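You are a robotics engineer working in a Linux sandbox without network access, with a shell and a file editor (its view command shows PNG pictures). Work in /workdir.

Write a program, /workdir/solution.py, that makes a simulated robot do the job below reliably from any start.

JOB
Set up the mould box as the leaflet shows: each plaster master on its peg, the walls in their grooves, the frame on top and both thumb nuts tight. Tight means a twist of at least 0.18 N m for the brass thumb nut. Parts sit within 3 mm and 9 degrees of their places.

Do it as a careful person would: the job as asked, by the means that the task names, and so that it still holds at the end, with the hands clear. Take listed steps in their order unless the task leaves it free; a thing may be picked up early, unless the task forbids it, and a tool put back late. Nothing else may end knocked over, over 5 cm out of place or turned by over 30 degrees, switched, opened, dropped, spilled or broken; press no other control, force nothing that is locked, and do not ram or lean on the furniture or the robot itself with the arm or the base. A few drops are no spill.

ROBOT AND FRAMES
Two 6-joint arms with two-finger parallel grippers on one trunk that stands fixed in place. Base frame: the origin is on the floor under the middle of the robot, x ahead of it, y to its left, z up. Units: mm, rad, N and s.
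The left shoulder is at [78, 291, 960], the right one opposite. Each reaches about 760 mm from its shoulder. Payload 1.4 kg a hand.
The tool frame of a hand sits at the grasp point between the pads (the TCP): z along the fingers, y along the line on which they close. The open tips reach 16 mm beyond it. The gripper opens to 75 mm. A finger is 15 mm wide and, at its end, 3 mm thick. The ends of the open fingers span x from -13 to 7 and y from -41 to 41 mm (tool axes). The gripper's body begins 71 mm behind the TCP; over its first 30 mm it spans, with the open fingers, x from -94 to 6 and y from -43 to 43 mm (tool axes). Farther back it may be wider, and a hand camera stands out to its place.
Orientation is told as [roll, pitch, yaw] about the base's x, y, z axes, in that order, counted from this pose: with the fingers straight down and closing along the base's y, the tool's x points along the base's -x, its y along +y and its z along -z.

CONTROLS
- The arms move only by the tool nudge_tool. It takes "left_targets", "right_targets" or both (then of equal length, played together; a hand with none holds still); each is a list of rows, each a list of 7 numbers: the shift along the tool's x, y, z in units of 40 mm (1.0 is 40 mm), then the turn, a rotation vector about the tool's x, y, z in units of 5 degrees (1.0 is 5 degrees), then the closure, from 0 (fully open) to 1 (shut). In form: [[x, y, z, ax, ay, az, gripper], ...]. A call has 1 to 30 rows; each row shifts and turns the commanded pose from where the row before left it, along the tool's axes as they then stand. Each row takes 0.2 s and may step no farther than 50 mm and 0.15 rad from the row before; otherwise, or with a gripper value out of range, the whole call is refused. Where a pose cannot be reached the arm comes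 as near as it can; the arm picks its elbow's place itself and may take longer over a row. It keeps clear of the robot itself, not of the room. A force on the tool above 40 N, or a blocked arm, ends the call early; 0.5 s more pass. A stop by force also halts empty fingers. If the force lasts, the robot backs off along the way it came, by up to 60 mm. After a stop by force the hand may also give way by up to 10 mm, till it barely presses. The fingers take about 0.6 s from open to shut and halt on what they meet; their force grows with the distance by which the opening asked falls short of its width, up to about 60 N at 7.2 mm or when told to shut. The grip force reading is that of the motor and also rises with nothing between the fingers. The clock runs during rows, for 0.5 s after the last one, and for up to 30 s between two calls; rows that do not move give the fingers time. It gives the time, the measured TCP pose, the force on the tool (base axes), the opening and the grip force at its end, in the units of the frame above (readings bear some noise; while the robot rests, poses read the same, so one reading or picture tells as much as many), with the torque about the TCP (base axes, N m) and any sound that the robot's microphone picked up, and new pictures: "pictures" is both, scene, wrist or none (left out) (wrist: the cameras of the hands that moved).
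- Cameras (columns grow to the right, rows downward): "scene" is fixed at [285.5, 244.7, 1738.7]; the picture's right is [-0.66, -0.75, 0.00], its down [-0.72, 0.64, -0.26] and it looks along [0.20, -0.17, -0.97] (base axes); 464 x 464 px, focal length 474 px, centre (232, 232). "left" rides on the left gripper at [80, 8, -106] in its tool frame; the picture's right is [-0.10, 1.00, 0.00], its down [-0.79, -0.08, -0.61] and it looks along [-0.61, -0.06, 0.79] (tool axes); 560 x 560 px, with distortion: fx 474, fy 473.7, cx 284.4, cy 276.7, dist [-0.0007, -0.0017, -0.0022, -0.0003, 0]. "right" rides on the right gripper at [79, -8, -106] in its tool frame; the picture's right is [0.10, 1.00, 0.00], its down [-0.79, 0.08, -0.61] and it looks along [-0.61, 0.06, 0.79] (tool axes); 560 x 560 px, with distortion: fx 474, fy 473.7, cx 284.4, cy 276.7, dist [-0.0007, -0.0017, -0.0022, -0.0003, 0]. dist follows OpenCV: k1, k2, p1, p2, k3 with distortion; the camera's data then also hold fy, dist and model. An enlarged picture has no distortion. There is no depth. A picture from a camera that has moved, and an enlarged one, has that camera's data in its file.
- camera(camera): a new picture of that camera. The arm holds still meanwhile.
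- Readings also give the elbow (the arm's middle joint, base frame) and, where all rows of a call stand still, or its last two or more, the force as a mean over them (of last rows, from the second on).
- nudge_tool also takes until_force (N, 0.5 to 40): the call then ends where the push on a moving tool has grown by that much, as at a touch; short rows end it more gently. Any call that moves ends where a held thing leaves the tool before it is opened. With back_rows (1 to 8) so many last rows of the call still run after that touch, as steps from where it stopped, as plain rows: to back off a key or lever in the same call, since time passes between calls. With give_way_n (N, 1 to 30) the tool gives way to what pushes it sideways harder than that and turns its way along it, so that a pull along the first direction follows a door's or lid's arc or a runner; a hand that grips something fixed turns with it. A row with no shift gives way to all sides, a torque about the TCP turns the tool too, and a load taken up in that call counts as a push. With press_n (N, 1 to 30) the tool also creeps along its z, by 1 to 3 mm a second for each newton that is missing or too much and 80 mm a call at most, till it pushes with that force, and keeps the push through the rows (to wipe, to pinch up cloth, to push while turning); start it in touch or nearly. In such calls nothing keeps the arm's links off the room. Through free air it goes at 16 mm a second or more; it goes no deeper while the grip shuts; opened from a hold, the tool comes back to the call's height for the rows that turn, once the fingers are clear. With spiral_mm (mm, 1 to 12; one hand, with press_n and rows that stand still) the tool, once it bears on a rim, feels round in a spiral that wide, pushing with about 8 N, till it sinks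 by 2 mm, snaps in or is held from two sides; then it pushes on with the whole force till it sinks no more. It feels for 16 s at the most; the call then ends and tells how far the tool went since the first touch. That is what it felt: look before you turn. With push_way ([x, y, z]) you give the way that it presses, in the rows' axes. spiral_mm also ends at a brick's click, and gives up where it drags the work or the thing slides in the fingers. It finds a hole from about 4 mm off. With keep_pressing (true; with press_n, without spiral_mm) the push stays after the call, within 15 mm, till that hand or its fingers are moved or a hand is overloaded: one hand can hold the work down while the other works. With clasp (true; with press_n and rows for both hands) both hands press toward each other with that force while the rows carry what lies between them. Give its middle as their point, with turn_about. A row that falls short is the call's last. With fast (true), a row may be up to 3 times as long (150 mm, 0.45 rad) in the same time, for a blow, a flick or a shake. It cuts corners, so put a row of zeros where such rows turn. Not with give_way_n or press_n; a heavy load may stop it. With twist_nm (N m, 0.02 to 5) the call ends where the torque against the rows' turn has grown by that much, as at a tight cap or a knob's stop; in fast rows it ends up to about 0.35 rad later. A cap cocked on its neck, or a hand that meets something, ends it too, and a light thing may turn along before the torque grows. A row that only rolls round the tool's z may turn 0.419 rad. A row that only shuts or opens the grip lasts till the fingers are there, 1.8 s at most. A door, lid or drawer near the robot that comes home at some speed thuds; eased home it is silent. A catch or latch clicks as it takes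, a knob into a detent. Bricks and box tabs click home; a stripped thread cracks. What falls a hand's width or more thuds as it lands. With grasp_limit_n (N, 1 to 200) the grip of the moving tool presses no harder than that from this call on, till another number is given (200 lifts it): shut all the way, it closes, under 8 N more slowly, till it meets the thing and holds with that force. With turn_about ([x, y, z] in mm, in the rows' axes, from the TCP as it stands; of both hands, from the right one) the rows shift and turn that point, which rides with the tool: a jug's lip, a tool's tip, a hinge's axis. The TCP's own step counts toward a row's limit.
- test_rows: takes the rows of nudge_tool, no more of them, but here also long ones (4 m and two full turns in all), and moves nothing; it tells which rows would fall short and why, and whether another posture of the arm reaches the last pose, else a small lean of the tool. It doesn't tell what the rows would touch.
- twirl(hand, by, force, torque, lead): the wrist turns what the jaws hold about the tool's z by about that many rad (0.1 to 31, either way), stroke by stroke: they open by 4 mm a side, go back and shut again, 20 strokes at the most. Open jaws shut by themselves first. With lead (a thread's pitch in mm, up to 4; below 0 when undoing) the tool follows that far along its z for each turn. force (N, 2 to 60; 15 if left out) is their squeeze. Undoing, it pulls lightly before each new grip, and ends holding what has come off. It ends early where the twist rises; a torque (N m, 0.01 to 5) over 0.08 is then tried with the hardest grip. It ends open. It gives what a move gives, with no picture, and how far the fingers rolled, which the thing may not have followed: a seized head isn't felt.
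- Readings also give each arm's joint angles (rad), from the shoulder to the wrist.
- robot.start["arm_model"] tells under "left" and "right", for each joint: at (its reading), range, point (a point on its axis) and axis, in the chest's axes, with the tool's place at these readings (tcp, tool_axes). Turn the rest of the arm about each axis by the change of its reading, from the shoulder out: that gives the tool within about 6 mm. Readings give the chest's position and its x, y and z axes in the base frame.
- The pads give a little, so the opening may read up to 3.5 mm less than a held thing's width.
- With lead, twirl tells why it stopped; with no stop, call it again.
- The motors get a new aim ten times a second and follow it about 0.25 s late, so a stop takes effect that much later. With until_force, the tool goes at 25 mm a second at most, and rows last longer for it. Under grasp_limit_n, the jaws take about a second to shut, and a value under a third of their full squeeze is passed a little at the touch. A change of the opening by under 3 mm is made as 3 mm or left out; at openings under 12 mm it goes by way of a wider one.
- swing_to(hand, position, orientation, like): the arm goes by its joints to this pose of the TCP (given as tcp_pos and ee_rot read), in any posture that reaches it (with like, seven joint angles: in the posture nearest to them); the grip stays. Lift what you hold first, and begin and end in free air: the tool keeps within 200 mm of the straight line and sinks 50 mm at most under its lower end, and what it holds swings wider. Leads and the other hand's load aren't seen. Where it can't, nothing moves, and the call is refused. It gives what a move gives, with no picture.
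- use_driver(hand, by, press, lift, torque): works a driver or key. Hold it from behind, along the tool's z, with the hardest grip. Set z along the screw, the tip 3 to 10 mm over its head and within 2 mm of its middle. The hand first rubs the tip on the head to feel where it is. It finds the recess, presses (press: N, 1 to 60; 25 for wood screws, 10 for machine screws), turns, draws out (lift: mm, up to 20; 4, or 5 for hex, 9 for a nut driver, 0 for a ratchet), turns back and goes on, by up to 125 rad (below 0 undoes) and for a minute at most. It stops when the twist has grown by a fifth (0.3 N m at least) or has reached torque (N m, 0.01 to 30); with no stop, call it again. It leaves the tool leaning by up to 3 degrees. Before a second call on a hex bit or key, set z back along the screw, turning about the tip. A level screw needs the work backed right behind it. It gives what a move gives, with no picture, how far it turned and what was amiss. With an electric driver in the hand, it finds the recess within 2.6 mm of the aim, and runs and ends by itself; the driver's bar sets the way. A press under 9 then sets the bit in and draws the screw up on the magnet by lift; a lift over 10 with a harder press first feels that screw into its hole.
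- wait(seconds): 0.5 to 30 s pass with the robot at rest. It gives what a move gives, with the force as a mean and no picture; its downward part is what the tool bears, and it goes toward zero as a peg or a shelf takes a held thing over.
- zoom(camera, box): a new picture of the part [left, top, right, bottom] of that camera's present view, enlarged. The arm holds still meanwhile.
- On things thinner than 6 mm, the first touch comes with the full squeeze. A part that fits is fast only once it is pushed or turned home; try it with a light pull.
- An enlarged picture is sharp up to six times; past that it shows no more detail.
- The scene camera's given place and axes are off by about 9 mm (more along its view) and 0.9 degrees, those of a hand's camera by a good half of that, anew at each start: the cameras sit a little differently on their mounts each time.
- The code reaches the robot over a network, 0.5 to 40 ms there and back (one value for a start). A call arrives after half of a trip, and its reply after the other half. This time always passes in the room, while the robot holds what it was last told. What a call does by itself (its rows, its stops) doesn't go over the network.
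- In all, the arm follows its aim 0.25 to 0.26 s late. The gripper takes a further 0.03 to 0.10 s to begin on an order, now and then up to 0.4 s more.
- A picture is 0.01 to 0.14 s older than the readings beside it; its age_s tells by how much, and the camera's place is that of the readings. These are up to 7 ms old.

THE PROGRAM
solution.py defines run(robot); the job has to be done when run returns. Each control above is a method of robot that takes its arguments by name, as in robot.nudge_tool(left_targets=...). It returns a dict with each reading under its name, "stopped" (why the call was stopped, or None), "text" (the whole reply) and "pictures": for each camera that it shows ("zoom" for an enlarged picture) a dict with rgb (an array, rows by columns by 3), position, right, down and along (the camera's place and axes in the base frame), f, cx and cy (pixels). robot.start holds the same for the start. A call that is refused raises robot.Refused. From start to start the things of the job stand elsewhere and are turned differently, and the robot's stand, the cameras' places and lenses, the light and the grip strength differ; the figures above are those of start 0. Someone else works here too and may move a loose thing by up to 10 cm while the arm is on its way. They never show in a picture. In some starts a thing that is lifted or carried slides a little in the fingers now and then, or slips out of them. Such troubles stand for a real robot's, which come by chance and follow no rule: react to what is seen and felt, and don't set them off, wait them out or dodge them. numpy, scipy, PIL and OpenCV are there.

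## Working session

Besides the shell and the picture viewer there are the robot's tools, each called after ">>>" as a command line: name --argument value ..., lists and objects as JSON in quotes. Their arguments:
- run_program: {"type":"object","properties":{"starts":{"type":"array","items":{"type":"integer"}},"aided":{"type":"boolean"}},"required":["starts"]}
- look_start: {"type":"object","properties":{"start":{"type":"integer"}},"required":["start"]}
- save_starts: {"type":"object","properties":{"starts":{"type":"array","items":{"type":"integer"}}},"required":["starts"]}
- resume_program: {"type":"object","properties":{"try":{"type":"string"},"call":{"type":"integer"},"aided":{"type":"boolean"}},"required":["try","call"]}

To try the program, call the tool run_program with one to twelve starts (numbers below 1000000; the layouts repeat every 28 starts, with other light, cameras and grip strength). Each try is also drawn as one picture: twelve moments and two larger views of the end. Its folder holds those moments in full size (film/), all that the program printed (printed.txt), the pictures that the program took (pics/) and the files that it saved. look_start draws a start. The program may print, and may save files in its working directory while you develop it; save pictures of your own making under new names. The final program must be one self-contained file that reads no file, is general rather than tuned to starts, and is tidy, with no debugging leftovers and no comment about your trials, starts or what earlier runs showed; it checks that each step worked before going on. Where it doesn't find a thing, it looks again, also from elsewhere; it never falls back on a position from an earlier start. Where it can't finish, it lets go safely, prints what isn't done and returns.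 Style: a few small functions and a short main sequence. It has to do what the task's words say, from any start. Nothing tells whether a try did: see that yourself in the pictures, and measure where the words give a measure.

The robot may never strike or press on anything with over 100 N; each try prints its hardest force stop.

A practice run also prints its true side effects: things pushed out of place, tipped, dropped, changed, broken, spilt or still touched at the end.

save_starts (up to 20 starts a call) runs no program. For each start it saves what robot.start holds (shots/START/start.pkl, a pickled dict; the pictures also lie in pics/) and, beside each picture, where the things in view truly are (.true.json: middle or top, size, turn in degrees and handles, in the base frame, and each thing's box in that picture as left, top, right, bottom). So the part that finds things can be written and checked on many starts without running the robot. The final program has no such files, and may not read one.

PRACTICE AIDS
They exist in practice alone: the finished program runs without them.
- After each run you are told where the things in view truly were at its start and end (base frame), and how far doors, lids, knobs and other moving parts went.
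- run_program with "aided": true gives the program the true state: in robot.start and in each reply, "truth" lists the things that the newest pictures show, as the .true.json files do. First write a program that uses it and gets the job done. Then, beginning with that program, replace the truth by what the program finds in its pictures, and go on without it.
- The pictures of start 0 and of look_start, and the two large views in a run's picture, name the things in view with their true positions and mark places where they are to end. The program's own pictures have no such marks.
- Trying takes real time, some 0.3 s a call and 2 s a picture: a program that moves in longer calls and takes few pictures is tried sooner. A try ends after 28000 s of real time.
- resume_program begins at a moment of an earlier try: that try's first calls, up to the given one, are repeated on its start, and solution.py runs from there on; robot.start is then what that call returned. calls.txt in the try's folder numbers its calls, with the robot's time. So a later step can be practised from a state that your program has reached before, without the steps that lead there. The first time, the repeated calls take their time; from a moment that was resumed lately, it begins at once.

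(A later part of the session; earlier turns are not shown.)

```bash
cd /workdir && cat src/f_bench.py
```

```text
# ---------------------------------------------------------------- the bench

PALM = [CORNERS * [50, 45, 15] + [-44, 0, -86], CORNERS * [55, 60, 70] + [-40, 0, -171],
        np.array([(x, y, z) for x, z in ((0, -100), (60, -90), (97, -92), (112, -111), (85, -140), (0, -140))
                  for y in (-32, 32)])]
LEAFLET = np.array([(193 * s, y, 265 * s) for s in np.linspace(0, 1, 30) for y in np.linspace(-214, 214, 37)]
                   + [(193 * s, y, z) for s in np.linspace(0, 1, 14) for z in np.arange(0, 265 * s, 15)
                      for y in (-214, 214)])
ROOM, SEEN, NOWHERE = 640.0, 0.45, flat(-2000, 0)
STANDING, HELD_OUT = (5, 5, 0, 0, 0, 0.1), (4, 4, 4, 0.04, 0.04, 0.04)
SURVEY = [(260, 110, 990, -1.5, 0), (340, 220, 1020, -1.2, 0.2), (340, 330, 990, -1.2, 0.2), (420, 165, 1020, 0, 0.2),
          (520, 165, 990, 0, 0.4), (520, 385, 990, 0, 0.4), (420, 385, 990, 0.8, 0.2), (260, 275, 990, 1.5, 0),
          (280, 385, 990, 0.4, 0)]
NO_POSES = np.zeros((0, 4, 4))
AMISS = {LONG_WALL: spun(0, np.array([-0.23, -0.11, 0.11, 0.23])), DOUBLE_STEP: spun(2, np.arange(1, 4) * np.pi / 2)}


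class Thing:
    """A thing that rides on its base: another thing, a hand, or None for the table."""

    def __init__(self, name, shape, T, base=None):
        self.name, self.shape = name, shape
        self.seat = self.source = self.gripped = self.looks = None
        self.turns = self.twist = 0.0
        self.put(T, base)

    def put(self, T, base=None):
        self.base, self.local = base, inv(base.T) @ T if base else T

    def hold(self, T, arm):
        """Notes a pose in a hand from which later slides are measured."""
        self.put(T, arm)
        self.gripped, self.looks = self.local, None

    @property
    def T(self):
        return self.base.T @ self.local if self.base else self.local

    @property
    def found(self):
        return self.T[0, 3] > 0


def aligned(shape, turn):
    """Whether a turn is small, or doesn't matter since the shape is round."""
    return shape.period < 1 or abs(turn) < 0.15


def near_seat(thing, seat):
    """Whether a thing that rides on the plate is in a seat."""
    off = gap(seat, thing.local)
    return norm(off[:2]) < 2.6 and off[2] < 2.3 and aligned(thing.shape, wrap(off[5], thing.shape.period))


@functools.lru_cache(maxsize=None)
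def hand_planes(width):
    fingers = finger_solids(width, np.linspace(-5, -94, 88)[16 - FINGER_Z])
    return [(hull_planes(s), s.min(0), s.max(0)) for s in PALM + fingers]


def clearance(points, T, width, load=None, enough=25.0):
    """The room between the hand at pose T, with a load given as shape and place in the hand, and all around it."""
    palm = at(T, np.concatenate(PALM))
    room = min(enough, palm[:, 2].min() - TABLE + 2, ROOM - abs(palm[:, 1]).max())
    local = at(inv(T), points)
    for planes, low, high in hand_planes(round(width)):
        near = local[((local > low - room) & (local < high + room)).all(1)]
        room = (near @ planes[:, :3].T + planes[:, 3]).max(1).min(initial=room)
    if load:
        local = at(inv(load[1]), local)
        for middle, half in load[0].boxes:
            room = (abs(local - middle) - half).max(1).min(initial=room)
    return room


class Bench:
    """The arms and what is known of the things on the table."""

    def __init__(self, robot):
        self.arms = self.left, self.right = Arm(robot, "left"), Arm(robot, "right")
        self.things, self.fixed = [Thing(name, shape, NOWHERE) for name, shape in KINDS], np.zeros((0, 3))
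        self.plate, self.holder, self.rest, self.frame = self.things[:4]
        self.station_cost, self.pulled, self.surveys, self.handled = 0.0, 0.0, 0, None
        self.setbacks = Trouble, robot.Refused, np.linalg.LinAlgError
        for wall, y in zip(self.all_of(*WALLS), SLOTS):
            wall.put(NOWHERE @ flat(0, y, 0, SLOT_FLOOR), self.holder)
        for arm in self.arms:
            arm.error[6:8] = self.left.error[6:8]
            arm.place_view(View(robot.start["pictures"][arm.name]))
            arm.ease()

    def other(self, arm):
        return self.right if arm is self.left else self.left

    def all_of(self, *shapes):
        return [t for t in self.things if t.shape in shapes]

    def loose(self, *shapes):
        """The parts of these shapes, or of any, that are not yet in their seats."""
        return [t for t in self.all_of(*shapes or [shape for shape, _ in SEATS]) if t.seat is None]

    def small(self):
        return self.loose(*SMALL_SHAPES)

    def open_seats(self):
        return [(shape, seat) for shape, seat in SEATS if not any(t.seat is seat for t in self.things)]

    def seat_for(self, thing):
        return next(seat for shape, seat in self.open_seats() if shape is thing.shape)

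    def riders(self, body):
        return [t for t in self.things if t.base is body]

    def load(self, arm):
        return next((t for t in self.things if t.base is arm), None)

    def points(self, *without):
        """Points on all that a hand must keep clear of."""
        return np.concatenate([self.fixed] + [at(t.T, t.shape.skin) for t in self.things if t not in without])

    def solids(self, *without):
        """What may hide edges or stand too close to them."""
        return [box_planes(t.T, box + [[0, 0, 0], [1, 1, 0]])
                for t in self.things if t not in without for box in t.shape.boxes]

    def fit(self, thing, T, views, spread, reach, about=None):
        """Fits a thing from a guess at its pose: the holder with the walls in it, the plate with its masters."""
        if about is None:
            about = thing.base.T @ pose(PAD) if thing.base in self.arms else levelled(T, T[2, 3])
        was = thing.local
        thing.put(T, thing.base)
        riders = [(t.shape, t.local, self.solids(t)) for t in self.riders(thing)
                  if thing is self.holder or t.shape in MASTERS and t.seat is not None]
        found = fit(thing.shape, T, views, spread, reach, self.solids(thing), about, riders)
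        thing.local = was
        return found

    def look(self, arm):
        """A picture from a hand; where it shows too little of the mat, the plate tells the camera's pose."""
        view = arm.look()
        if not len(view.lines):
            T, score = self.fit(self.plate, self.plate.T, [view], (4, 4, 4, 0.015, 0.015, 0.02), 5, arm.tool)
            if score > 0.65:
                arm.learn(self.plate.T @ inv(T) @ view.T, np.diag([2] * 3 + [1e5] * 3))
                view.T = arm.tool @ arm.mount
            note(" anchor", score, gap(self.plate.T, T)[:3])  #dbg
        return view

    def park(self, arm):
        home = downward((270, 380 * arm.side, 960), 0)
        if norm(gap(arm.tool, home)[:3]) > 30:
            self.carry(arm, home)

    def carry(self, arm, T):
        """Takes the hand to pose T over everything, no higher than it must."""
        load = self.load(arm)
        points, start, arm.sent_to = self.points(load), arm.tool, T
        lowest = TABLE + 32 + (start[2, 3] - load.T[2, 3] if load else 16)
        load = load and (load.shape, load.local)
        for height in np.arange(max(min(start[2, 3], T[2, 3]), lowest), 1030, 12):
            ends = [raised(U, max(height - U[2, 3], 0)) for U in (start, T)]
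            poses = [arm.true_pose(q) for q in arm.arc(ends[1], ends[0], fine=3)]
            rooms = [clearance(points, U, arm.width, load) for U in [ends[0], *poses]]
            if min(rooms) >= (min(14, rooms[0] - 2, rooms[-1] - 2) if min(rooms[0], rooms[-1]) > 8 else 14):
                break
        path = (arm.line(ends[0]) if height > start[2, 3] else []) + arm.arc(ends[1], ends[0])
        arm.follow(path + (arm.line(T, ends[1]) if height > T[2, 3] else []))
        arm.ease()
        if norm(gap(arm.tool, T)[:3]) > 20 and T[0, 3] > 300:
            arm.look()
            arm.go(T)
        expect(norm(gap(arm.tool, T)[:3]) < 35, f"the {arm.name} hand fell short")
        note(arm.name, "carry", T[:3, 3].round(), "h", height, "room", min(rooms), "miss", gap(arm.tool, T)[:3])  #dbg

    def look_round(self, arm, aside):
        """Pictures of this arm's half of the table."""
        self.park(self.other(arm))
        load, views = self.load(arm), []
        if not load:
            arm.grip(JAW)
        for x, y, z, yaw, lean in SURVEY:
            self.carry(arm, downward((x, y * arm.side, z), (yaw + aside) * arm.side, lean))
            views.append(arm.look())
            if load:
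                bulk = [at(load.local, middle + (half + 3) * CORNERS) for middle, half in load.shape.boxes]
                views[-1].hide_hand(arm.mount, arm.width, bulk)
        if not load:
            arm.calibrate(views)
        return views

    def free_cells(self, *without, off_mat=8):
        """Where on the map a thing may stand that hasn't been found."""
        cells = ((MAP > self.mat[0] - off_mat) & (MAP < self.mat[1] + [100, off_mat])).all(2)
        cells &= (abs((MAP - self.leaflet[:2, 3]) @ self.leaflet[:2, :2] - [200, 0]) > [205, 225]).any(2)
        return cells & ~covered([(t.shape, t.T) for t in self.things if t not in without], 6)

    def anywhere(self):
        """Where on the map a fallen thing may lie."""
        return self.free_cells(*self.things, off_mat=32) & (MAP[..., 0] < 730)

    def survey(self):
        """Looks over the whole table, each time a little differently, and finds the things on it."""
        aside, self.surveys = 0.25 * np.sin(2.4 * self.surveys), self.surveys + 1
        left, right = (self.look_round(arm, aside) for arm in self.arms)
        if not self.plate.found:
            shift = miscount(left, right)
            note("miscount", shift, self.left.error[6:8], self.right.error[6:8])  #dbg
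            foot = (self.left.error[6] + self.right.error[6] + shift) / 2
            self.left.recount(left, wrap(foot, BOLD) - foot)
            self.right.recount(right, wrap(foot, BOLD) - foot + shift)
        self.find(left + right)
        return left + right

    def find(self, views):
        self.mat, self.leaflet = find_mat(views), find_leaflet(views)
        self.fixed = at(self.leaflet, LEAFLET)
        self.find_plate(views)
        if self.frame.seat is None and self.frame.base not in self.arms:
            self.find_frame(views)
        if self.riders(self.holder):
            self.find_holder(views)
        self.missing(views, *WALLS)
        small = self.missing(views, *SMALL_SHAPES)
        found = small and find_small([t.shape for t in small], views, self.free_cells(), self.solids())
        for thing, (T, score) in zip(small, found):
            thing.put(T if score > SEEN else NOWHERE)
            note(" found", thing.name, score, versus(thing))  #dbg

    def confirm(self, thing, views, guesses=()):
        """Puts a thing where it fits best, of its old place and the guesses, and tells whether it shows there."""
        T, score = best(self.fit(thing, T, nearest_views(views, T), STANDING, 4) for T in [thing.T, *guesses])
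        note(" there?", thing.name, gap(thing.T, T)[:3], score)  #dbg
        if score > SEEN:
            thing.put(T, thing.base)
        return score > SEEN

    def find_plate(self, views):
        """Finds the plate, and whether a part that was left on it is in its seat."""
        def front(T):
            return T[:3, 0] @ self.plate.T[:3, 0] if self.riders(self.plate) else lettering(T, views)

        either_way = find_flat(PLATE, views, TABLE, self.free_cells(*self.things))[0][0] @ HALF_TURNS
        self.confirm(self.plate, views, [max(either_way, key=front)])
        for thing in (t for t in self.loose() if t.base is self.plate):
            thing.local = seat = self.open_seats()[0][1]
            if self.confirm(thing, views, thing.T @ AMISS.get(thing.shape, NO_POSES)) and near_seat(thing, seat):
                thing.seat = thing.local = seat

    def find_frame(self, views):
        cells = self.free_cells(self.rest, self.holder, *self.loose())
        guesses = [find_flat(FRAME, views, TABLE + z, cells)[0][0] for z in (REST_TOP, 0)]
        if not self.confirm(self.frame, views, guesses):
            self.frame.put(NOWHERE)
        elif self.frame.base is None and self.frame.T[2, 3] > TABLE + 7:
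            self.rest.put(levelled(self.frame.T, TABLE))

    def find_holder(self, views):
        """Finds the holder by the walls that stand in it."""
        walls = self.riders(self.holder)
        kin = [wall for wall in walls if wall.shape is walls[0].shape]
        cells = self.free_cells(self.holder, *walls, *self.small())
        found = find_flat(kin[0].shape, views, TABLE + SLOT_FLOOR, cells, len(kin))
        guesses = [U @ inv(wall.local) for T, _ in found for U in T @ HALF_TURNS for wall in kin]
        self.confirm(self.holder, views, [T for T in guesses if T[:3, 1] @ T[:3, 3] > 0])

    def missing(self, views, *shapes):
        """The loose things of these shapes that have to be sought on the table."""
        lost = [t for t in self.loose(*shapes) if t.base not in self.arms and not (t.base and self.confirm(t, views))]
        for thing in lost:
            thing.put(NOWHERE)
        return lost
```

```bash
cd /workdir && cat src/d_hand.py
```

```text
# ---------------------------------------------------------------- arms

UPPER_ARM, FOREARM, ELBOW_BEND, WRIST = 264.0, 252.26, 0.24, 74.0
TOOL_OFFSET = np.array([44.0, 0.0, 166.3])
LOWEST = np.array([-2.5, -1.45, 0.1, -1.50, 0.3, -2.02])
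HIGHEST = np.array([2.9, 2.0, 2.95, 1.50, 2.85, 2.02])
STICTION = np.array([0.008, 0.027, 0.011, 0.013, 0.013, 0.013])
MOST_STICTION = np.array([0.028, 0.05, 0.028, 0.028, 0.028, 0.028])
SAG = np.array([0.0, 0.004, 0.0, 0.0, 0.0, 0.0])
LOOSENESS = np.r_[0.003, 0.004, 0.004, 0.008, 0.006, 0.006]
LEAST_STEPS = np.array([[0, 5, 0, 0, 0, 0], [2, 5, 6, 0, 0, 0], [2, 5, 6, 1, 1, 2], [0] * 6]) / 1000
JAW = 75.0
HAND_POINTS, NEAREST = np.array([(-40, 0, -85, 1), (88, 0, -145, 1), (-44, 0, -166, 1)]).T, np.array([242, 178, 215])


def forward(q, side):
    """The tool's poses for joint angles q; side is 1 for the left arm, -1 for the right."""
    turn, shoulder, elbow, wrist, swing, roll = np.moveaxis(q, -1, 0)
    links = (UPPER_ARM, shoulder), (FOREARM, shoulder + elbow - ELBOW_BEND), (WRIST, shoulder + elbow + wrist)
    r, z = (sum(length * part(angle) for length, angle in links) for part in (np.sin, np.cos))
    arm = flat(60, 300 * side, -side * turn, 960 + z) @ flat(20 + r, 0, 0, 0) @ spun(1, links[2][1] - np.pi)
    return arm @ spun(0, side * (swing - np.pi / 2)) @ spun(2, side * roll) @ pose(DOWN @ TOOL_OFFSET, DOWN)


def inverse(T, side):
    """Joint angles for tool poses, and how far (mm) the arm is from being stretched out."""
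    R = T[..., :3, :3]
    x, y, z = np.moveaxis(T[..., :3, 3] - R @ TOOL_OFFSET - [60, 300 * side, 960], -1, 0)
    heading = np.arctan2(y, x)
    R = flat(0, 0, -heading)[..., :3, :3] @ R
    pitch, swing = np.arctan2(R[..., 0, 2], R[..., 2, 2]) % (2 * np.pi), np.arcsin(np.clip(R[..., 1, 2], -1, 1))
    r, z = np.hypot(x, y) - 20 - WRIST * np.sin(pitch), z - WRIST * np.cos(pitch)
    span = np.hypot(r, z)
    elbow = np.arccos(np.clip((span ** 2 - UPPER_ARM ** 2 - FOREARM ** 2) / (2 * UPPER_ARM * FOREARM), -1, 0.99))
    shoulder = np.arctan2(r, z) - np.arctan2(FOREARM * np.sin(elbow), UPPER_ARM + FOREARM * np.cos(elbow))
    q = [-side * heading, shoulder, elbow + ELBOW_BEND, pitch - shoulder - elbow - ELBOW_BEND,
         np.pi / 2 + side * swing, side * np.arctan2(-R[..., 1, 0], R[..., 1, 1])]
    return np.stack(q, -1), UPPER_ARM + FOREARM - span


class Arm:
    """One arm: where its tool truly is, and moves that allow for the friction of its joints."""

    def __init__(self, robot, name):
        self.robot, self.name, self.side = robot, name, 1 if name == "left" else -1
        self.closure, self.lead, self.kick, self.idle_twists = 0.0, 0.8 * STICTION, STICTION.copy(), [0.12]
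        self.read(robot.start)
        self.mount = inv(self.told) @ View(robot.start["pictures"][name]).T
        self.error = np.zeros(15)
        self.doubt = np.diag(np.r_[0.012, 0.012, 0.012, 0.04, 0.03, 0.05, 20, 20, 3, [4] * 3, [0.008] * 3] ** 2)
        self.seen_at, self.aim, self.sent_to, self.failed = self.q, self.told, self.told, []

    def read(self, reply):
        def get(key):
            return np.array(reply[f"{self.name}_{key}"], float)

        self.told = pose(get("tcp_pos"), Rotation.from_euler("xyz", get("ee_rot")).as_matrix() @ DOWN)
        self.width, self.push = float(get("width")), np.r_[get("force"), get("torque")]
        q = np.delete(get("joint angles"), 2)
        trust = np.array([10, 10, 10, 2e3, 2e3, 2e3])
        J = jacobian(lambda change: forward(q + change, self.side), 6) * trust[:, None]
        self.q = q + damped_step(J, gap(forward(q, self.side), self.told) * trust, 1600 ** 2)

    # The error holds six joint offsets, a shift of the arm's foot and a pose error of the tool.

    def true_pose(self, q, error=None):
        e = self.error if error is None else error
        return nudged(pose(e[6:9]) @ forward(q + e[:6], self.side), e[9:])

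    def joints(self, T):
        e = self.error
        q, spare = inverse(pose(-e[6:9]) @ T @ inv(nudged(np.eye(4), e[9:])), self.side)
        return q - e[:6], spare

    @property
    def tool(self):
        return self.true_pose(self.q)

    T = tool

    def slack(self, T):
        """How easily the arm takes poses: below zero they are out of reach."""
        (q, spare), (lowest, highest) = self.joints(T), self.limits()
        return np.min([spare - 1.3, 200 * np.minimum(q - lowest, highest - q).min(-1), 2 * self.off_trunk(q)], axis=0)

    def limits(self):
        """The range of the joints' readings; where a joint is far from its reading, it meets its stop sooner."""
        return LOWEST - np.minimum(self.error[:6] + 0.05, 0), HIGHEST - np.maximum(self.error[:6] - 0.05, 0)

    def off_trunk(self, q):
        """How much nearer to its own trunk the robot lets the hand come."""
        return (forward(q, self.side)[..., 0, :] @ HAND_POINTS - NEAREST).min(-1)

    def failures(self, T):
        """How often a step went wrong over or under a tool pose."""
        return sum(norm(gap(T, U)[:2]) < 20 and norm(gap(T, U)[3:]) < 0.22 for U in self.failed)

    def correct(self, J, miss, noise):
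        """A Kalman step on the error."""
        gain = self.doubt @ J.T @ inv(J @ self.doubt @ J.T + noise)
        self.error = self.error + gain @ miss
        self.doubt = self.doubt - gain @ J @ self.doubt

    def calibrate(self, views):
        """Finds where the camera truly sits from the open fingers in these views."""
        mount = true_mount(views, self.mount)
        note(self.name, "mount", (inv(self.mount) @ mount)[:3, 3])  #dbg
        self.error[9:] = gap(np.eye(4), nudged(np.eye(4), self.error[9:]) @ self.mount @ inv(mount))
        self.mount = mount
        self.correct(np.eye(15)[9:], -self.error[9:], np.diag(np.r_[[1.0] * 3, [0.006] * 3] ** 2))
        for view in views:
            view.hide_hand(mount, JAW)

    def learn(self, camera, information):
        """Corrects the error by a true pose of the camera."""
        moved = np.minimum(abs(self.q - self.seen_at) / 0.03 + 0.3, 1) + abs(self.q - self.seen_at)
        self.doubt[:6, :6] += np.diag((LOOSENESS * moved) ** 2)
        self.seen_at = self.q
        J = jacobian(lambda change: self.true_pose(self.q, self.error + change) @ self.mount, 15)
        self.correct(J, gap(self.tool @ self.mount, camera), 0.2 * inv(information + 1e-6 * np.eye(6)))

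    def recount(self, views, shift):
        """Shifts the arm's foot and its views along x."""
        self.error[6] += shift
        for view in views:
            view.T, view.lines = pose((shift, 0, 0)) @ view.T, view.lines + [shift, 0, 0]

    def look(self):
        """A picture from the hand's camera, placed by the mat's grid."""
        return self.place_view(View(self.robot.camera(camera=self.name)["pictures"][self.name]))

    def place_view(self, view):
        view.T = self.tool @ self.mount
        found = mat_pose(view)
        before = view.T  #dbg
        if found:
            self.learn(*found)
        view.T = self.tool @ self.mount
        view.hide_hand(self.mount, self.width)
        keep_view(self, view, before, found)  #dbg
        return view

    def ease(self):
        """Commands the pose that the arm has, in absolute terms, so that the aim is known afterwards."""
        self.aim = forward(self.q - SAG, self.side)
        angles = Rotation.from_matrix(self.aim[:3, :3] @ DOWN).as_euler("xyz")
        before = self.q  #dbg
        self.read(self.robot.swing_to(hand=self.name, position=self.aim[:3, 3].tolist(), orientation=angles.tolist(),
                                      like=np.insert(self.q, 2, 0).tolist()))
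        if abs(self.q - before).max() > 0.01: note(" EASE", ((self.q - before) * 1e3).astype(int))  #dbg

    def rows(self, aims):
        rows = []
        for q in aims:
            T = forward(q - SAG, self.side)
            whole = gap(self.aim, T)
            parts = int(max(norm(whole[:3]) / 49, norm(whole[3:]) / 0.148)) + 1
            for _ in range(parts):
                R = self.aim[:3, :3]
                step = np.r_[R.T @ whole[:3], R.T @ whole[3:]] / parts
                rows.append([*(step[:3] / 40).tolist(), *(np.degrees(step[3:]) / 5).tolist(), self.closure])
                self.aim = nudged(self.aim, step)
        return rows

    def play(self, aims, **options):
        """Commands these joint angles one after the other."""
        rows = self.rows(aims)
        for k in range(0, len(rows), 30):
            reply = self.robot.nudge_tool(**{f"{self.name}_targets": rows[k:k + 30]}, **options)
            self.read(reply)
            if reply["stopped"] or "out of reach" in reply["text"]:
                note("STOP")  #dbg
                self.ease()
                expect(not reply["stopped"], f"the {self.name} hand lost its load or met something", Lost)
                return False
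        return True

    def grind(self, path):
        """Follows joint angles from the first on, and keeps up the push that they make."""
        self.play(path[1:] + np.clip(np.diff(path, axis=0) / 0.001, -1, 1) * self.lead)

    def follow(self, path, free=True):
        """Follows joint angles with each joint led by its friction, which a move in free air helps to tell."""
        path = np.array([self.q, *path])
        way = np.clip(np.diff(path, axis=0) / 0.003, -1, 1)
        led, last = path[1:] + way * self.lead, path[-1] - path[-2]
        done = self.play([*led[:-1], *(led[-1] - s * last for s in (0.4, 0.1, 0)), path[-1]])
        if done and free:
            over = (self.q - path[-1]) * way[-1] * (abs(last) > 0.006)
            self.lead = np.clip(self.lead - 0.3 * over, 0.3 * STICTION, MOST_STICTION)
            _MOVES.append((self.name, path[-1], last, self.q - path[-1], self.lead))  #dbg
        return done

    def towards(self, T):
        """The joint angles that come nearest to a pose."""
        return np.clip(self.joints(pose((max(-self.off_trunk(self.joints(T)[0]), 0), 0, 0)) @ T)[0], *self.limits())

    def line(self, T, start=None, step=25.0):
        """Joint angles along the straight way to a pose."""
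        start = self.tool if start is None else start
        whole = gap(start, T)
        count = int(max(norm(whole[:3]) / step, norm(whole[3:]) / 0.1)) + 1
        return [self.towards(pose(start[:3, 3] + s * whole[:3], rot(s * whole[3:]) @ start[:3, :3]))
                for s in np.arange(1, count + 1) / count]

    def arc(self, T, start, fine=1):
        """Joint angles along a sweep to a pose, with the height changing evenly."""
        first, last = self.towards(start), self.towards(T)
        count = int(fine * max(norm(gap(start, T)[:3]) / 38, abs(last - first).max() / 0.125)) + 1
        path = []
        for s in np.r_[np.arange(1, count) / count, 1 - 0.25 / count, 1]:
            between = self.true_pose(first + s * (last - first))
            between[2, 3] = start[2, 3] + s * (T[2, 3] - start[2, 3])
            path.append(self.towards(between))
        return path

    def go(self, T, step=20.0, free=True):
        done = self.follow(self.line(T, step=step), free)
        note(" go", gap(self.tool, T)[:3], ((self.q - self.joints(T)[0]) * 1e3).astype(int))  #dbg
        return done

    def settle(self, T, point=(0, 0, 0), within=(0.4, 1.5, 0.015), tries=5):
        """Pulses the joints till a point of the tool is where pose T has it: sideways, in height, in turn."""
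        limits = np.array([within[0], within[0], within[1], within[2], within[2], within[2]])
        for _ in range(tries):
            miss = gap(self.tool @ pose(point), T @ pose(point)) / limits
            if max(norm(miss[:2]), abs(miss[2:]).max()) < 1:
                return True
            J = jacobian(lambda change: self.true_pose(self.q + change) @ pose(point), 6) / limits[:, None]
            free = np.ones(6, bool)
            for least in LEAST_STEPS:
                change = np.zeros(6)
                change[free] = damped_step(J[:, free], miss, 1e3)
                free &= abs(change) >= least
            goal = self.q + change
            led = goal + np.sign(change) * self.kick
            self.play([led, led, goal])
            short = np.sign(change) * (goal - self.q)
            gain = np.where(short > 0.8 * abs(change), 0.7, 0.3)
            self.kick = np.clip(self.kick + gain * short, 0.5 * STICTION, MOST_STICTION)
            note(" pulse", (miss * limits)[:3], (change * 1e3).astype(int), ((self.q - goal) * 1e3).astype(int))  #dbg
        return False

    def stir(self, T, size):
        """Presses toward a pose while the wrist feels round in a spiral."""
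        q = self.towards(T)
        q += np.sign(q - self.towards(raised(T, 10))) * self.lead * [0, 1, 1, 0, 0, 0]
        angle = np.arange(1, 28) * np.pi / 4
        spiral = np.c_[np.zeros((27, 3)), 0.7 * np.cos(angle), np.sin(angle), 0.5 * np.sin(1.5 * angle)]
        self.play([*(q + size * np.interp(angle, (0, 11, 16, 21.5), (0.4, 1, 1, 0.2))[:, None] * spiral), q])

    def grip(self, width, **options):
        self.closure = float(np.clip(1 - width / JAW, 0, 1))
        reply = self.robot.nudge_tool(**{f"{self.name}_targets": [[0] * 6 + [self.closure]]}, **options)
        self.read(reply)
        if width < 70: note(" grip", width, "->", self.width, reply[f"{self.name}_grasp_force"])  #dbg
```

```bash
cd /workdir && cat src/b_view.py; cat src/a_base.py
```

```text
# ---------------------------------------------------------------- pictures

class View:
    """A picture, its lens and its camera's pose T."""

    def __init__(self, picture):
        self.rgb = picture["rgb"]
        self.f = picture["f"]
        self.K = np.array([[self.f, 0, picture["cx"] - 0.5],
                           [0, picture.get("fy", self.f), picture["cy"] - 0.5], [0, 0, 1]])
        self.dist = np.array(picture.get("dist", np.zeros(5)), float)
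        axes = np.array([picture["right"], picture["down"], picture["along"]]).T
        self.T = pose(picture["position"], Rotation.from_matrix(axes).as_matrix())
        blurred = cv2.GaussianBlur(self.rgb.astype("f4"), (0, 0), 0.7)
        self.smooth = cv2.morphologyEx(blurred, cv2.MORPH_OPEN, cv2.getStructuringElement(cv2.MORPH_ELLIPSE, (5, 5)))
        self.hand, self.lines = [], np.zeros((0, 3))

    def hide_hand(self, mount, width, load=()):
        """Notes what the fingers, their rail and the solids of a load hide."""
        rail = CORNERS * [67, 120, 20] + [-45.5, 0, -89.5]
        solids = [at(inv(mount), s) for s in [rail, *finger_solids(width, FINGER_BACK, 1), *load]]
        self.hand = [hull_planes(solid) for solid in solids]
        self.clear = np.pad(np.ones((548, 548), "f4"), 6)
        for solid in solids:
            cv2.fillConvexPoly(self.clear, cv2.convexHull(self.pixels(solid).astype("i4")), 0)
        self.clear = cv2.erode(self.clear, np.ones((9, 9)))

    def shows(self, points, solids=()):
        local = at(inv(self.T), points)
        shown = (abs(self.pixels(local) - 279.5) < 273).all(1) & (local[:, 2] > 20)
        shown[shown] = ~hidden(np.zeros(3), local[shown], self.hand) & ~hidden(self.T[:3, 3], points[shown], solids)
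        return shown

    def rays(self, pixels):
        p = cv2.undistortPoints(np.asarray(pixels, float).reshape(-1, 1, 2), self.K, self.dist)
        return np.c_[p.reshape(-1, 2), np.ones(len(p))]

    def pixels(self, points):
        """Where points, given in the camera's axes, show."""
        depth = np.maximum(points[..., 2], 5.0)
        x, y = points[..., 0] / depth, points[..., 1] / depth
        k1, k2, p1, p2, _ = self.dist
        r = np.minimum(x * x + y * y, 2)
        k = 1 + k1 * r + k2 * r * r
        bent = np.stack([x * k + 2 * p1 * x * y + p2 * (r + 2 * x * x),
                         y * k + p1 * (r + 2 * y * y) + 2 * p2 * x * y], -1)
        return bent * np.diag(self.K)[:2] + self.K[:2, 2]

    def project(self, points):
        return self.pixels(at(inv(self.T), points))


def sample(image, pixels):
    p = np.asarray(pixels, np.float32)
    found = cv2.remap(image, p.reshape(len(p), -1, 2), None, cv2.INTER_LINEAR, borderMode=cv2.BORDER_REPLICATE)
    return found.reshape(p.shape[:-1] + image.shape[2:])


def line_bits(rgb):
    """Short straight pieces of the mat's lines: middle, direction, strength and length."""
    g = cv2.GaussianBlur(np.log(rgb.astype("f4").mean(2) + 12), (0, 0), 1.3)
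    gy, gx = np.gradient(g)
    gxy, gxx = np.gradient(gx)
    gyy = np.gradient(gy, axis=0)
    half = np.hypot((gxx - gyy) / 2, gxy)
    across, along = (gxx + gyy) / 2 - half, (gxx + gyy) / 2 + half
    angle = 0.5 * np.arctan2(-2 * gxy, gyy - gxx)
    nx, ny = np.cos(angle), np.sin(angle)
    t = -(gx * nx + gy * ny) / np.minimum(across, -1e-6)
    colour = cv2.GaussianBlur(rgb.astype("f4"), (0, 0), 2)
    ridge = (across < -0.004) & (abs(along) < -0.25 * across) & (np.maximum(abs(t * nx), abs(t * ny)) < 0.55)
    ridge &= np.ptp(colour, axis=2) < 0.35 * colour.max(2) + 4
    ridge[:4] = ridge[-4:] = ridge[:, :4] = ridge[:, -4:] = False
    label = cv2.connectedComponents(ridge.astype("u1"))[1]
    v, u = np.nonzero(label)
    bit = np.unique(label[v, u] * 1000 + u // 24 * 30 + v // 24, return_inverse=True)[1]
    count = np.bincount(bit)

    def mean(values):
        return np.bincount(bit, values) / count

    x, y = u + (t * nx)[v, u], v + (t * ny)[v, u]
    dx, dy = x - mean(x)[bit], y - mean(y)[bit]
    xx, yy, xy = mean(dx * dx), mean(dy * dy), mean(dx * dy)
    slope = 0.5 * np.arctan2(2 * xy, xx - yy)
    keep = (count >= 4) & ((xx + yy) / 2 - np.hypot((xx - yy) / 2, xy) < 0.15)
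    return (np.c_[mean(x), mean(y)][keep], np.c_[np.cos(slope), np.sin(slope)][keep],
            mean(-across[v, u])[keep], count[keep])


class Grid:
    """The mat's lines as one picture shows them, and the camera pose R, C that lays them on the grid."""

    def __init__(self, view):
        self.f, self.R, self.C = view.f, view.T[:3, :3].copy(), view.T[:3, 3].copy()
        pixels, tangent, strength, count = line_bits(view.rgb)
        rays = view.rays(pixels)
        normal = np.cross(rays, view.rays(pixels + tangent) - rays) @ self.R.T
        d = rays @ self.R.T
        coarse = (self.C[2] - MAT) * norm(d) / np.maximum(d[:, 2] ** 2, 1e-6) / self.f
        weight = np.minimum(strength / 0.02, 1) * np.minimum(count / 12, 1) * (d[:, 2] < -0.15) * (coarse < 2)
        angle = np.arctan2(normal[:, 1], normal[:, 0])
        turn = np.angle((weight * np.exp(4j * angle)).sum()) / 4
        self.R = rot(-UP * turn) @ self.R
        keep = (weight > 0) & (np.cos(4 * (angle - turn)) > 0.6)
        self.family = (np.cos(2 * (angle - turn)) < 0).astype(int)[keep]
        self.rays, self.weight, self.strength = rays[keep], weight[keep], strength[keep]

    def places(self):
        """Each bit's coordinate across its line, its derivatives by the pose, and its scatter."""
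        d, height = self.rays @ self.R.T, self.C[2] - MAT
        slope = d[np.arange(len(d)), self.family] / -d[:, 2]
        by_shift = np.eye(3)[self.family]
        by_shift[:, 2] = slope
        by_ray = by_shift * (height / -d[:, 2:])
        scatter = np.hypot(norm((by_ray @ self.R)[:, :2]) / self.f / 2, 0.3)
        return self.C[self.family] + height * slope, np.c_[by_shift, np.cross(d, by_ray)], scatter

    def improve(self, miss, J, weight, scale, damping):
        w = weight / (1 + (miss / scale) ** 2) ** 2
        H = (J.T * w) @ J
        step = -np.linalg.solve(H + np.diag([1e-2] * 3 + [damping] * 3), (J.T * w) @ miss)
        self.C, self.R = self.C + step[:3], rot(step[3:]) @ self.R
        return H

    def fit_spacing(self):
        """Tilt and height from the spacing of ever more distant pairs of bits."""
        d = self.rays @ self.R.T
        tree = cKDTree(np.c_[d[:, :2] * (self.C[2] - MAT) / -d[:, 2:], self.family * 1e4])
        for radius in (20, 40, 80, 160):
            pairs = tree.query_pairs(radius, output_type="ndarray")
            a, b = np.random.default_rng(0).permutation(pairs)[:4000].T
            for scale in (5, 3, 2, 1.5):
                x, J, scatter = self.places()
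                s = np.hypot(scatter[a], scatter[b])
                self.improve(wrap(x[a] - x[b], PITCH) / s, (J[a] - J[b]) / s[:, None],
                             self.weight[a] * self.weight[b], scale, 1e3)

    def fit_lines(self):
        """The whole pose; returns its information matrix and which bits lie on lines."""
        x, J, scatter = self.places()
        phase = self.weight / scatter ** 2 * np.exp(2j * np.pi * x / PITCH)
        for k in (0, 1):
            self.C[k] -= np.angle(phase[self.family == k].sum()) / (2 * np.pi) * PITCH
        for scale in (4, 3, 2.5, 2, 2):
            x, J, scatter = self.places()
            miss = wrap(x, PITCH) / scatter
            H = self.improve(miss, J / scatter[:, None], self.weight, scale, 1e-2)
        return H, abs(miss) < 2

    def count_lines(self, good, guess):
        """Every fourth line is bold: that and the guessed place tell which line is which."""
        line = np.round(self.places()[0] / PITCH) % 4
        for k in (0, 1):
            sets = [self.strength[good & (self.family == k) & (line == j)] for j in range(4)]
            bold = np.array([np.minimum(s, 0.08).mean() if len(s) > 3 else np.nan for s in sets])
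            clear = not np.isnan(bold).any() and bold.max() > 1.2 * np.sort(bold)[-2]
            if clear:
                self.C[k] -= np.argmax(bold) * PITCH
            self.C[k] = guess[k] + wrap(self.C[k] - guess[k], BOLD if clear else PITCH)


def mat_pose(view):
    """The camera's true pose near view.T and its information matrix, or None if too little grid shows."""
    grid = Grid(view)
    if np.bincount(grid.family, minlength=2).min() < 12:
        return None
    grid.fit_spacing()
    H, good = grid.fit_lines()
    grid.count_lines(good, view.T[:3, 3])
    view.grid = (int(good.sum()), round(float(grid.weight[good].sum() / grid.weight.sum()), 2))  #dbg
    jump = gap(view.T, pose(grid.C, grid.R))
    needed = 0.5 if norm(jump * [1, 1, 1, 150, 150, 150]) < 10 else 0.75
    if good.sum() < 40 or grid.weight[good].sum() < needed * grid.weight.sum() or norm(jump[3:]) > 0.25:
        return None
    d = grid.rays @ grid.R.T
    places = grid.C[:2] + d[:, :2] * (grid.C[2] - MAT) / -d[:, 2:]
    view.lines = np.c_[places, grid.family][good & (grid.weight > 0.15)]
    return pose(grid.C, grid.R), H


"""Sets up the mould box: masters on their pegs, walls, frame and thumb nuts.

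All places are in the frame of the cutting mat, whose grid tells each wrist picture's true pose.
"""
import collections
import contextlib
import copy
import functools
import itertools

import cv2
import numpy as np
from numpy.linalg import inv
from scipy import fft
from scipy.optimize import linear_sum_assignment
from scipy.spatial import ConvexHull, cKDTree
from scipy.spatial.transform import Rotation

TABLE = 740.0
MAT = 740.3
PITCH, BOLD = 12.7, 50.8
UP = np.array([0.0, 0.0, 1.0])
DOWN = np.diag([-1.0, 1.0, -1.0])


class Trouble(Exception):
    """A step could not be done."""


class Lost(Trouble):
    """A thing is not where it was."""


def expect(holds, otherwise, kind=Trouble):
    if not holds:
        raise kind(otherwise)


def best(fits):
    return max(fits, key=lambda found: found[1])


# ---------------------------------------------------------------- poses

def rot(vector):
    return cv2.Rodrigues(np.array(vector, float))[0]


def rotvec(R):
    return Rotation.from_matrix(R).as_rotvec()


def pose(p=(0, 0, 0), R=np.eye(3)):
    T = np.eye(4)
    T[:3, :3], T[:3, 3] = R, p
    return T


def flat(x, y, yaw=0.0, z=TABLE):
    """The pose of a thing that stands level, or an array of such poses."""
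    x, y, c, s, z, o = np.broadcast_arrays(x, y, np.cos(yaw), np.sin(yaw), z, 0.0)
    return np.moveaxis([[c, -s, o, x], [s, c, o, y], [o, o, o + 1, z], [o, o, o, o + 1]], (0, 1), (-2, -1))


def spun(axis, angle):
    """A pose turned about axis 0, 1 or 2, or an array of such poses."""
    order = [*np.roll(range(3), axis + 1), 3]
    return flat(0, 0, angle, 0)[..., order, :][..., order]


HALF_TURNS = spun(2, np.array([0, np.pi]))


def downward(p, yaw, lean=0.0):
    """A tool pose; a lean above zero points the fingers away from the camera's side."""
    return pose(p, rot(UP * yaw) @ rot([0, -lean, 0]) @ DOWN)


def at(T, points):
    return np.asarray(points, float) @ T[:3, :3].T + T[:3, 3]


def raised(T, dz):
    return pose(UP * dz) @ T


def upward(T):
    """The steepest way up in the plane between the fingers of a tool at pose T."""
    way = UP - T[2, 1] * T[:3, 1]
    return way / norm(way)


def drawn_back(T, distance):
    return pose(upward(T) * distance) @ T


def nudged(T, step):
    """T shifted and turned along its own axes."""
    return T @ pose(step[:3], rot(step[3:]))


def gap(A, B):
    """The shift and the turn from A to B, in the mat's axes."""
    return np.r_[B[:3, 3] - A[:3, 3], rotvec(B[:3, :3] @ A[:3, :3].T)]


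def jacobian(pose_of, count):
    """How a pose shifts and turns with each of the numbers that it depends on, near zero."""
    return np.array([gap(pose_of(0 * e), pose_of(e)) * 1e4 for e in 1e-4 * np.eye(count)]).T


def damped_step(J, miss, damping):
    return np.linalg.solve(J.T @ J + damping * np.eye(J.shape[1]), J.T @ miss)


def yaw_of(T):
    return np.arctan2(-T[..., 0, 1], T[..., 1, 1])


def levelled(T, z):
    return flat(*T[:2, 3], yaw_of(T), z)


def wrap(x, period=2 * np.pi):
    return x - np.round(x / period) * period


def norm(v):
    return np.linalg.norm(v, axis=-1)
```

```bash
cd /workdir && grep -n "def miscount" -A28 src/e_find.py; grep -n "def find_mat" -A22 src/e_find.py; cat dev/lib.py; grep -n "def keep_view" -A25 src/dbg.py; cat dev/o.py
```

```text
24:def miscount(views, others):
25-    """By how much, in whole squares of the mat's bold lines, the other views lie short of these in x."""
26-    first, second = (slopes(group, PLATE, TABLE + 7) for group in (views, others))
27-    return max((0, BOLD, -BOLD), key=lambda shift: np.vdot(first, np.roll(second, round(shift / CELL), 0)).real)
28-
29-
30-def matches(field, places, outs, turns):
31-    """For each cell, how well an outline fits the slopes at its best turn, and that turn."""
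32-    spectrum = fft.fft2(field.astype("c8"))
33-    highest, turned = np.full(field.shape, -1.0), np.zeros(field.shape)
34-    for turn in turns:
35-        spots = np.round(places * np.exp(1j * turn) / CELL)
36-        kernel = np.zeros(field.shape, "c8")
37-        np.add.at(kernel, (spots.real.astype(int), spots.imag.astype(int)), outs * np.exp(1j * turn))
38-        score = fft.ifft2(spectrum * fft.fft2(kernel).conj()).real / len(places)
39-        turned[score > highest] = turn
40-        highest = np.maximum(highest, score)
41-    return highest, turned
42-
43-
44-def peaks(score, count, apart):
45-    score, found = score.copy(), []
46-    for _ in range(count):
47-        found.append(np.unravel_index(score.argmax(), score.shape))
48-        score[norm(MAP - MAP[found[-1]]) < apart] = -1
49-    return found
50-
51-
52-def under(T, middle, half):
63:def find_mat(views):
64-    """The lowest and the highest x and y at which the mat's lines cross."""
65-    lines = np.concatenate([view.lines for view in views])
66-    cells = MAP[::3, ::3].reshape(-1, 2)
67-    crossed = np.min([cKDTree(lines[lines[:, 2] == k, :2]).query_ball_point(cells, 16, return_length=True)
68-                      for k in (0, 1)], axis=0)
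69-    label = cv2.connectedComponents((crossed >= 3).reshape(MAP[::3, ::3].shape[:2]).astype("u1"))[1].ravel()
70-    mat = cells[label == np.bincount(label)[1:].argmax() + 1]
71-    return np.percentile(mat, [0.5, 99.5], axis=0)
72-
73-
74-def find_flat(shape, views, foot, allowed, count=1):
75-    """Poses of things with a flat top whose foot is at a given height."""
76-    top = shape.edges[~shape.rim]
77-    turns = np.arange(0, np.pi, 2.5 / shape.size[:2].max())
78-    field = slopes(views, shape, foot + top[0, 0, 2])
79-    score, turned = matches(field, top[:, 0] @ [1, 1j, 0], top[:, 2] @ [1, 1j, 0], turns)
80-    fits = [fit(shape, flat(*MAP[p], turned[p], foot), views, ON_TABLE) for p in peaks(score * allowed, count + 2, 25)]
81-    return sorted(fits, key=lambda f: -f[1])[:count]
82-
83-
84-def find_leaflet(views):
85-    """The pose of the leaflet's lower edge; its x points into the leaflet."""
import sys,glob,pickle,cv2,numpy as np,os,time
exec(''.join(open(f).read() for f in sorted(glob.glob('/workdir/src/[a-z]_*.py'))))
np.set_printoptions(precision=2, suppress=True, linewidth=200)
def note(*a): pass
def middle_of(s): return s.middle
def versus(*a): return ""
def load(R,n):
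    d=pickle.load(open(f'{R}/v{n:03d}.pkl','rb'));K=d['K'];T=d['T']
    v=View(dict(rgb=cv2.imread(f'{R}/v{n:03d}.png')[:,:,::-1].copy(),f=K[0,0],fy=K[1,1],cx=K[0,2]+.5,cy=K[1,2]+.5,dist=d['dist'],position=T[:3,3],right=T[:3,0],down=T[:3,1],along=T[:3,2]))
    v.d=d;v.n=n;v.width=d['width'];return v
def tri(obs):
    A=np.zeros((3,3));b=np.zeros(3);L=[]
    for v,p in obs:
        d=v.T[:3,:3]@v.rays([p])[0];d/=norm(d);M=np.eye(3)-np.outer(d,d);A+=M;b+=M@v.T[:3,3];L.append((M,v.T[:3,3]))
    X=np.linalg.solve(A,b);return X,np.array([norm(M@(X-c)) for M,c in L])
def rect(v,T,x0,x1,y0,y1,s):
    X,Y=np.meshgrid(np.arange(x0,x1,1/s),np.arange(y1,y0,-1/s))
    P=at(T,np.stack([X,Y,0*X],-1));u=v.project(P)
    return cv2.remap(v.rgb,u.astype('f4'),None,cv2.INTER_CUBIC)[:,:,::-1].copy()
sys.path.insert(0,'/workdir/dev')
from pl import *

def overlay(v,items,solids=(),box=None,k=1):
    im=v.rgb[:,:,::-1].copy();o=np.zeros(2)
    if box is not None:
        o=np.array(box[:2]).astype(int).clip(0,560-box[2]);im=im[o[1]:o[1]+box[2],o[0]:o[0]+box[2]]
    im=cv2.resize(im,None,fx=k,fy=k,interpolation=cv2.INTER_CUBIC)
    for sh,T in items:
        for q in (v.project(at(T,sh.edges[visible_edges(sh,T,v,solids),0]))-o+.5)*k-.5: cv2.circle(im,tuple((q*16).round().astype(int).tolist()),10,(0,0,255),-1,cv2.LINE_AA,4)
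    return im
def dbg_funcs():
    src=open('/workdir/src/dbg.py').read();a=src.index('def restore');b=src.index('def show')
    exec(src[a:b],globals())
dbg_funcs();_MOVES=[]
11:def keep_view(arm, view, before, found):
12-    n = len(_V); _V.append(1); view.n = n
13-    cv2.imwrite(f"v{n:03d}.png", view.rgb[:, :, ::-1])
14-    pickle.dump(dict(K=view.K, dist=view.dist, T=view.T, name=arm.name, q=arm.q, width=arm.width, tool=arm.tool, mount=arm.mount, told=arm.told,
15-                     found=found is not None, truth=_ROBOT[0].truth if _ROBOT else None), open(f"v{n:03d}.pkl", "wb"))
16-    g = gap(before, view.T)
17-    if view.f < 500: note(" VIEW", n, "" if found else "NOGRID", gap(before @ inv(arm.mount), arm.tool)[:3])
18-class Spy:
19-    def __init__(s, robot):
20-        s.robot, s.calls, s.t, s.start, s.Refused = robot, 0, robot.start["t"], robot.start, robot.Refused
21-        s.truth = robot.start.get("truth"); _ROBOT[:] = [s]
22-    def __getattr__(s, name):
23-        def call(**k):
24-            r = getattr(s.robot, name)(**k); s.calls += 1; s.t = r.get("t", s.t)
25-            if r.get("truth") and r.get("pictures"): s.truth = r["truth"]
26-            odd = [l for l in r["text"].split("\n") if not l.startswith(("left_", "right_", "t:", "chest", "head pan", "truth", "stops so far")) and "joints allow" not in l]
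27-            if name not in ("camera", "zoom") and (odd or r.get("stopped")): note("TEXT", name, odd)
28-            return r
29-        return call
30-def truly(name, k=0):
31-    t = [t for t in _ROBOT[0].truth or [] if name in t["name"]]
32-    return t[k] if len(t) > k else None
33-
34-import os, sys
35-def save(b, name):
36-    shapes = {id(v): k for k, v in globals().items() if isinstance(v, Shape)}
# o.py run cols size n[:k[:which]] ... : views with the fitted edges; k = enlargement round fit number which
exec(open('/workdir/dev/lib.py').read())
R=glob.glob('/workdir/runs/'+sys.argv[1])[0];S=int(sys.argv[3]);ims=[]
for a in sys.argv[4:]:
    n,k,w=(a.split(':')+['1','-1'][len(a.split(':'))-1:])[:3];n,k,w=int(n),float(k),int(w);v=load(R,n)
    it=[x for f in sorted(glob.glob(f'{R}/o{n:03d}_*.pkl'),key=lambda f:int(f.split('_')[-1][:-4])) for x in pickle.load(open(f,'rb'))]
    P=[v.project(at(T,globals()[s].edges[m[:len(globals()[s].edges)] if len(m)==len(globals()[s].edges) else slice(None),0])) for s,T,m in it]
    b=int(560/k);c=np.median(P[w],0) if P and len(P[w]) else np.array([280,200]);o=(c-b/2).astype(int).clip(0,560-b)
    im=cv2.resize(v.rgb[o[1]:o[1]+b,o[0]:o[0]+b,::-1],(S,S),interpolation=cv2.INTER_CUBIC if S>b else cv2.INTER_AREA)
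    for j,p in enumerate(P):
        for q in (p-o+.5)*S/b-.5: cv2.circle(im,tuple((q*16).round().astype(int).tolist()),12,[(0,0,255),(0,255,0),(255,0,255),(0,255,255)][j%4],-1,cv2.LINE_AA,4)
    cv2.putText(im,str(n),(4,16),0,.55,(0,255,255),1);ims.append(im)
tile(ims,int(sys.argv[2]))
```

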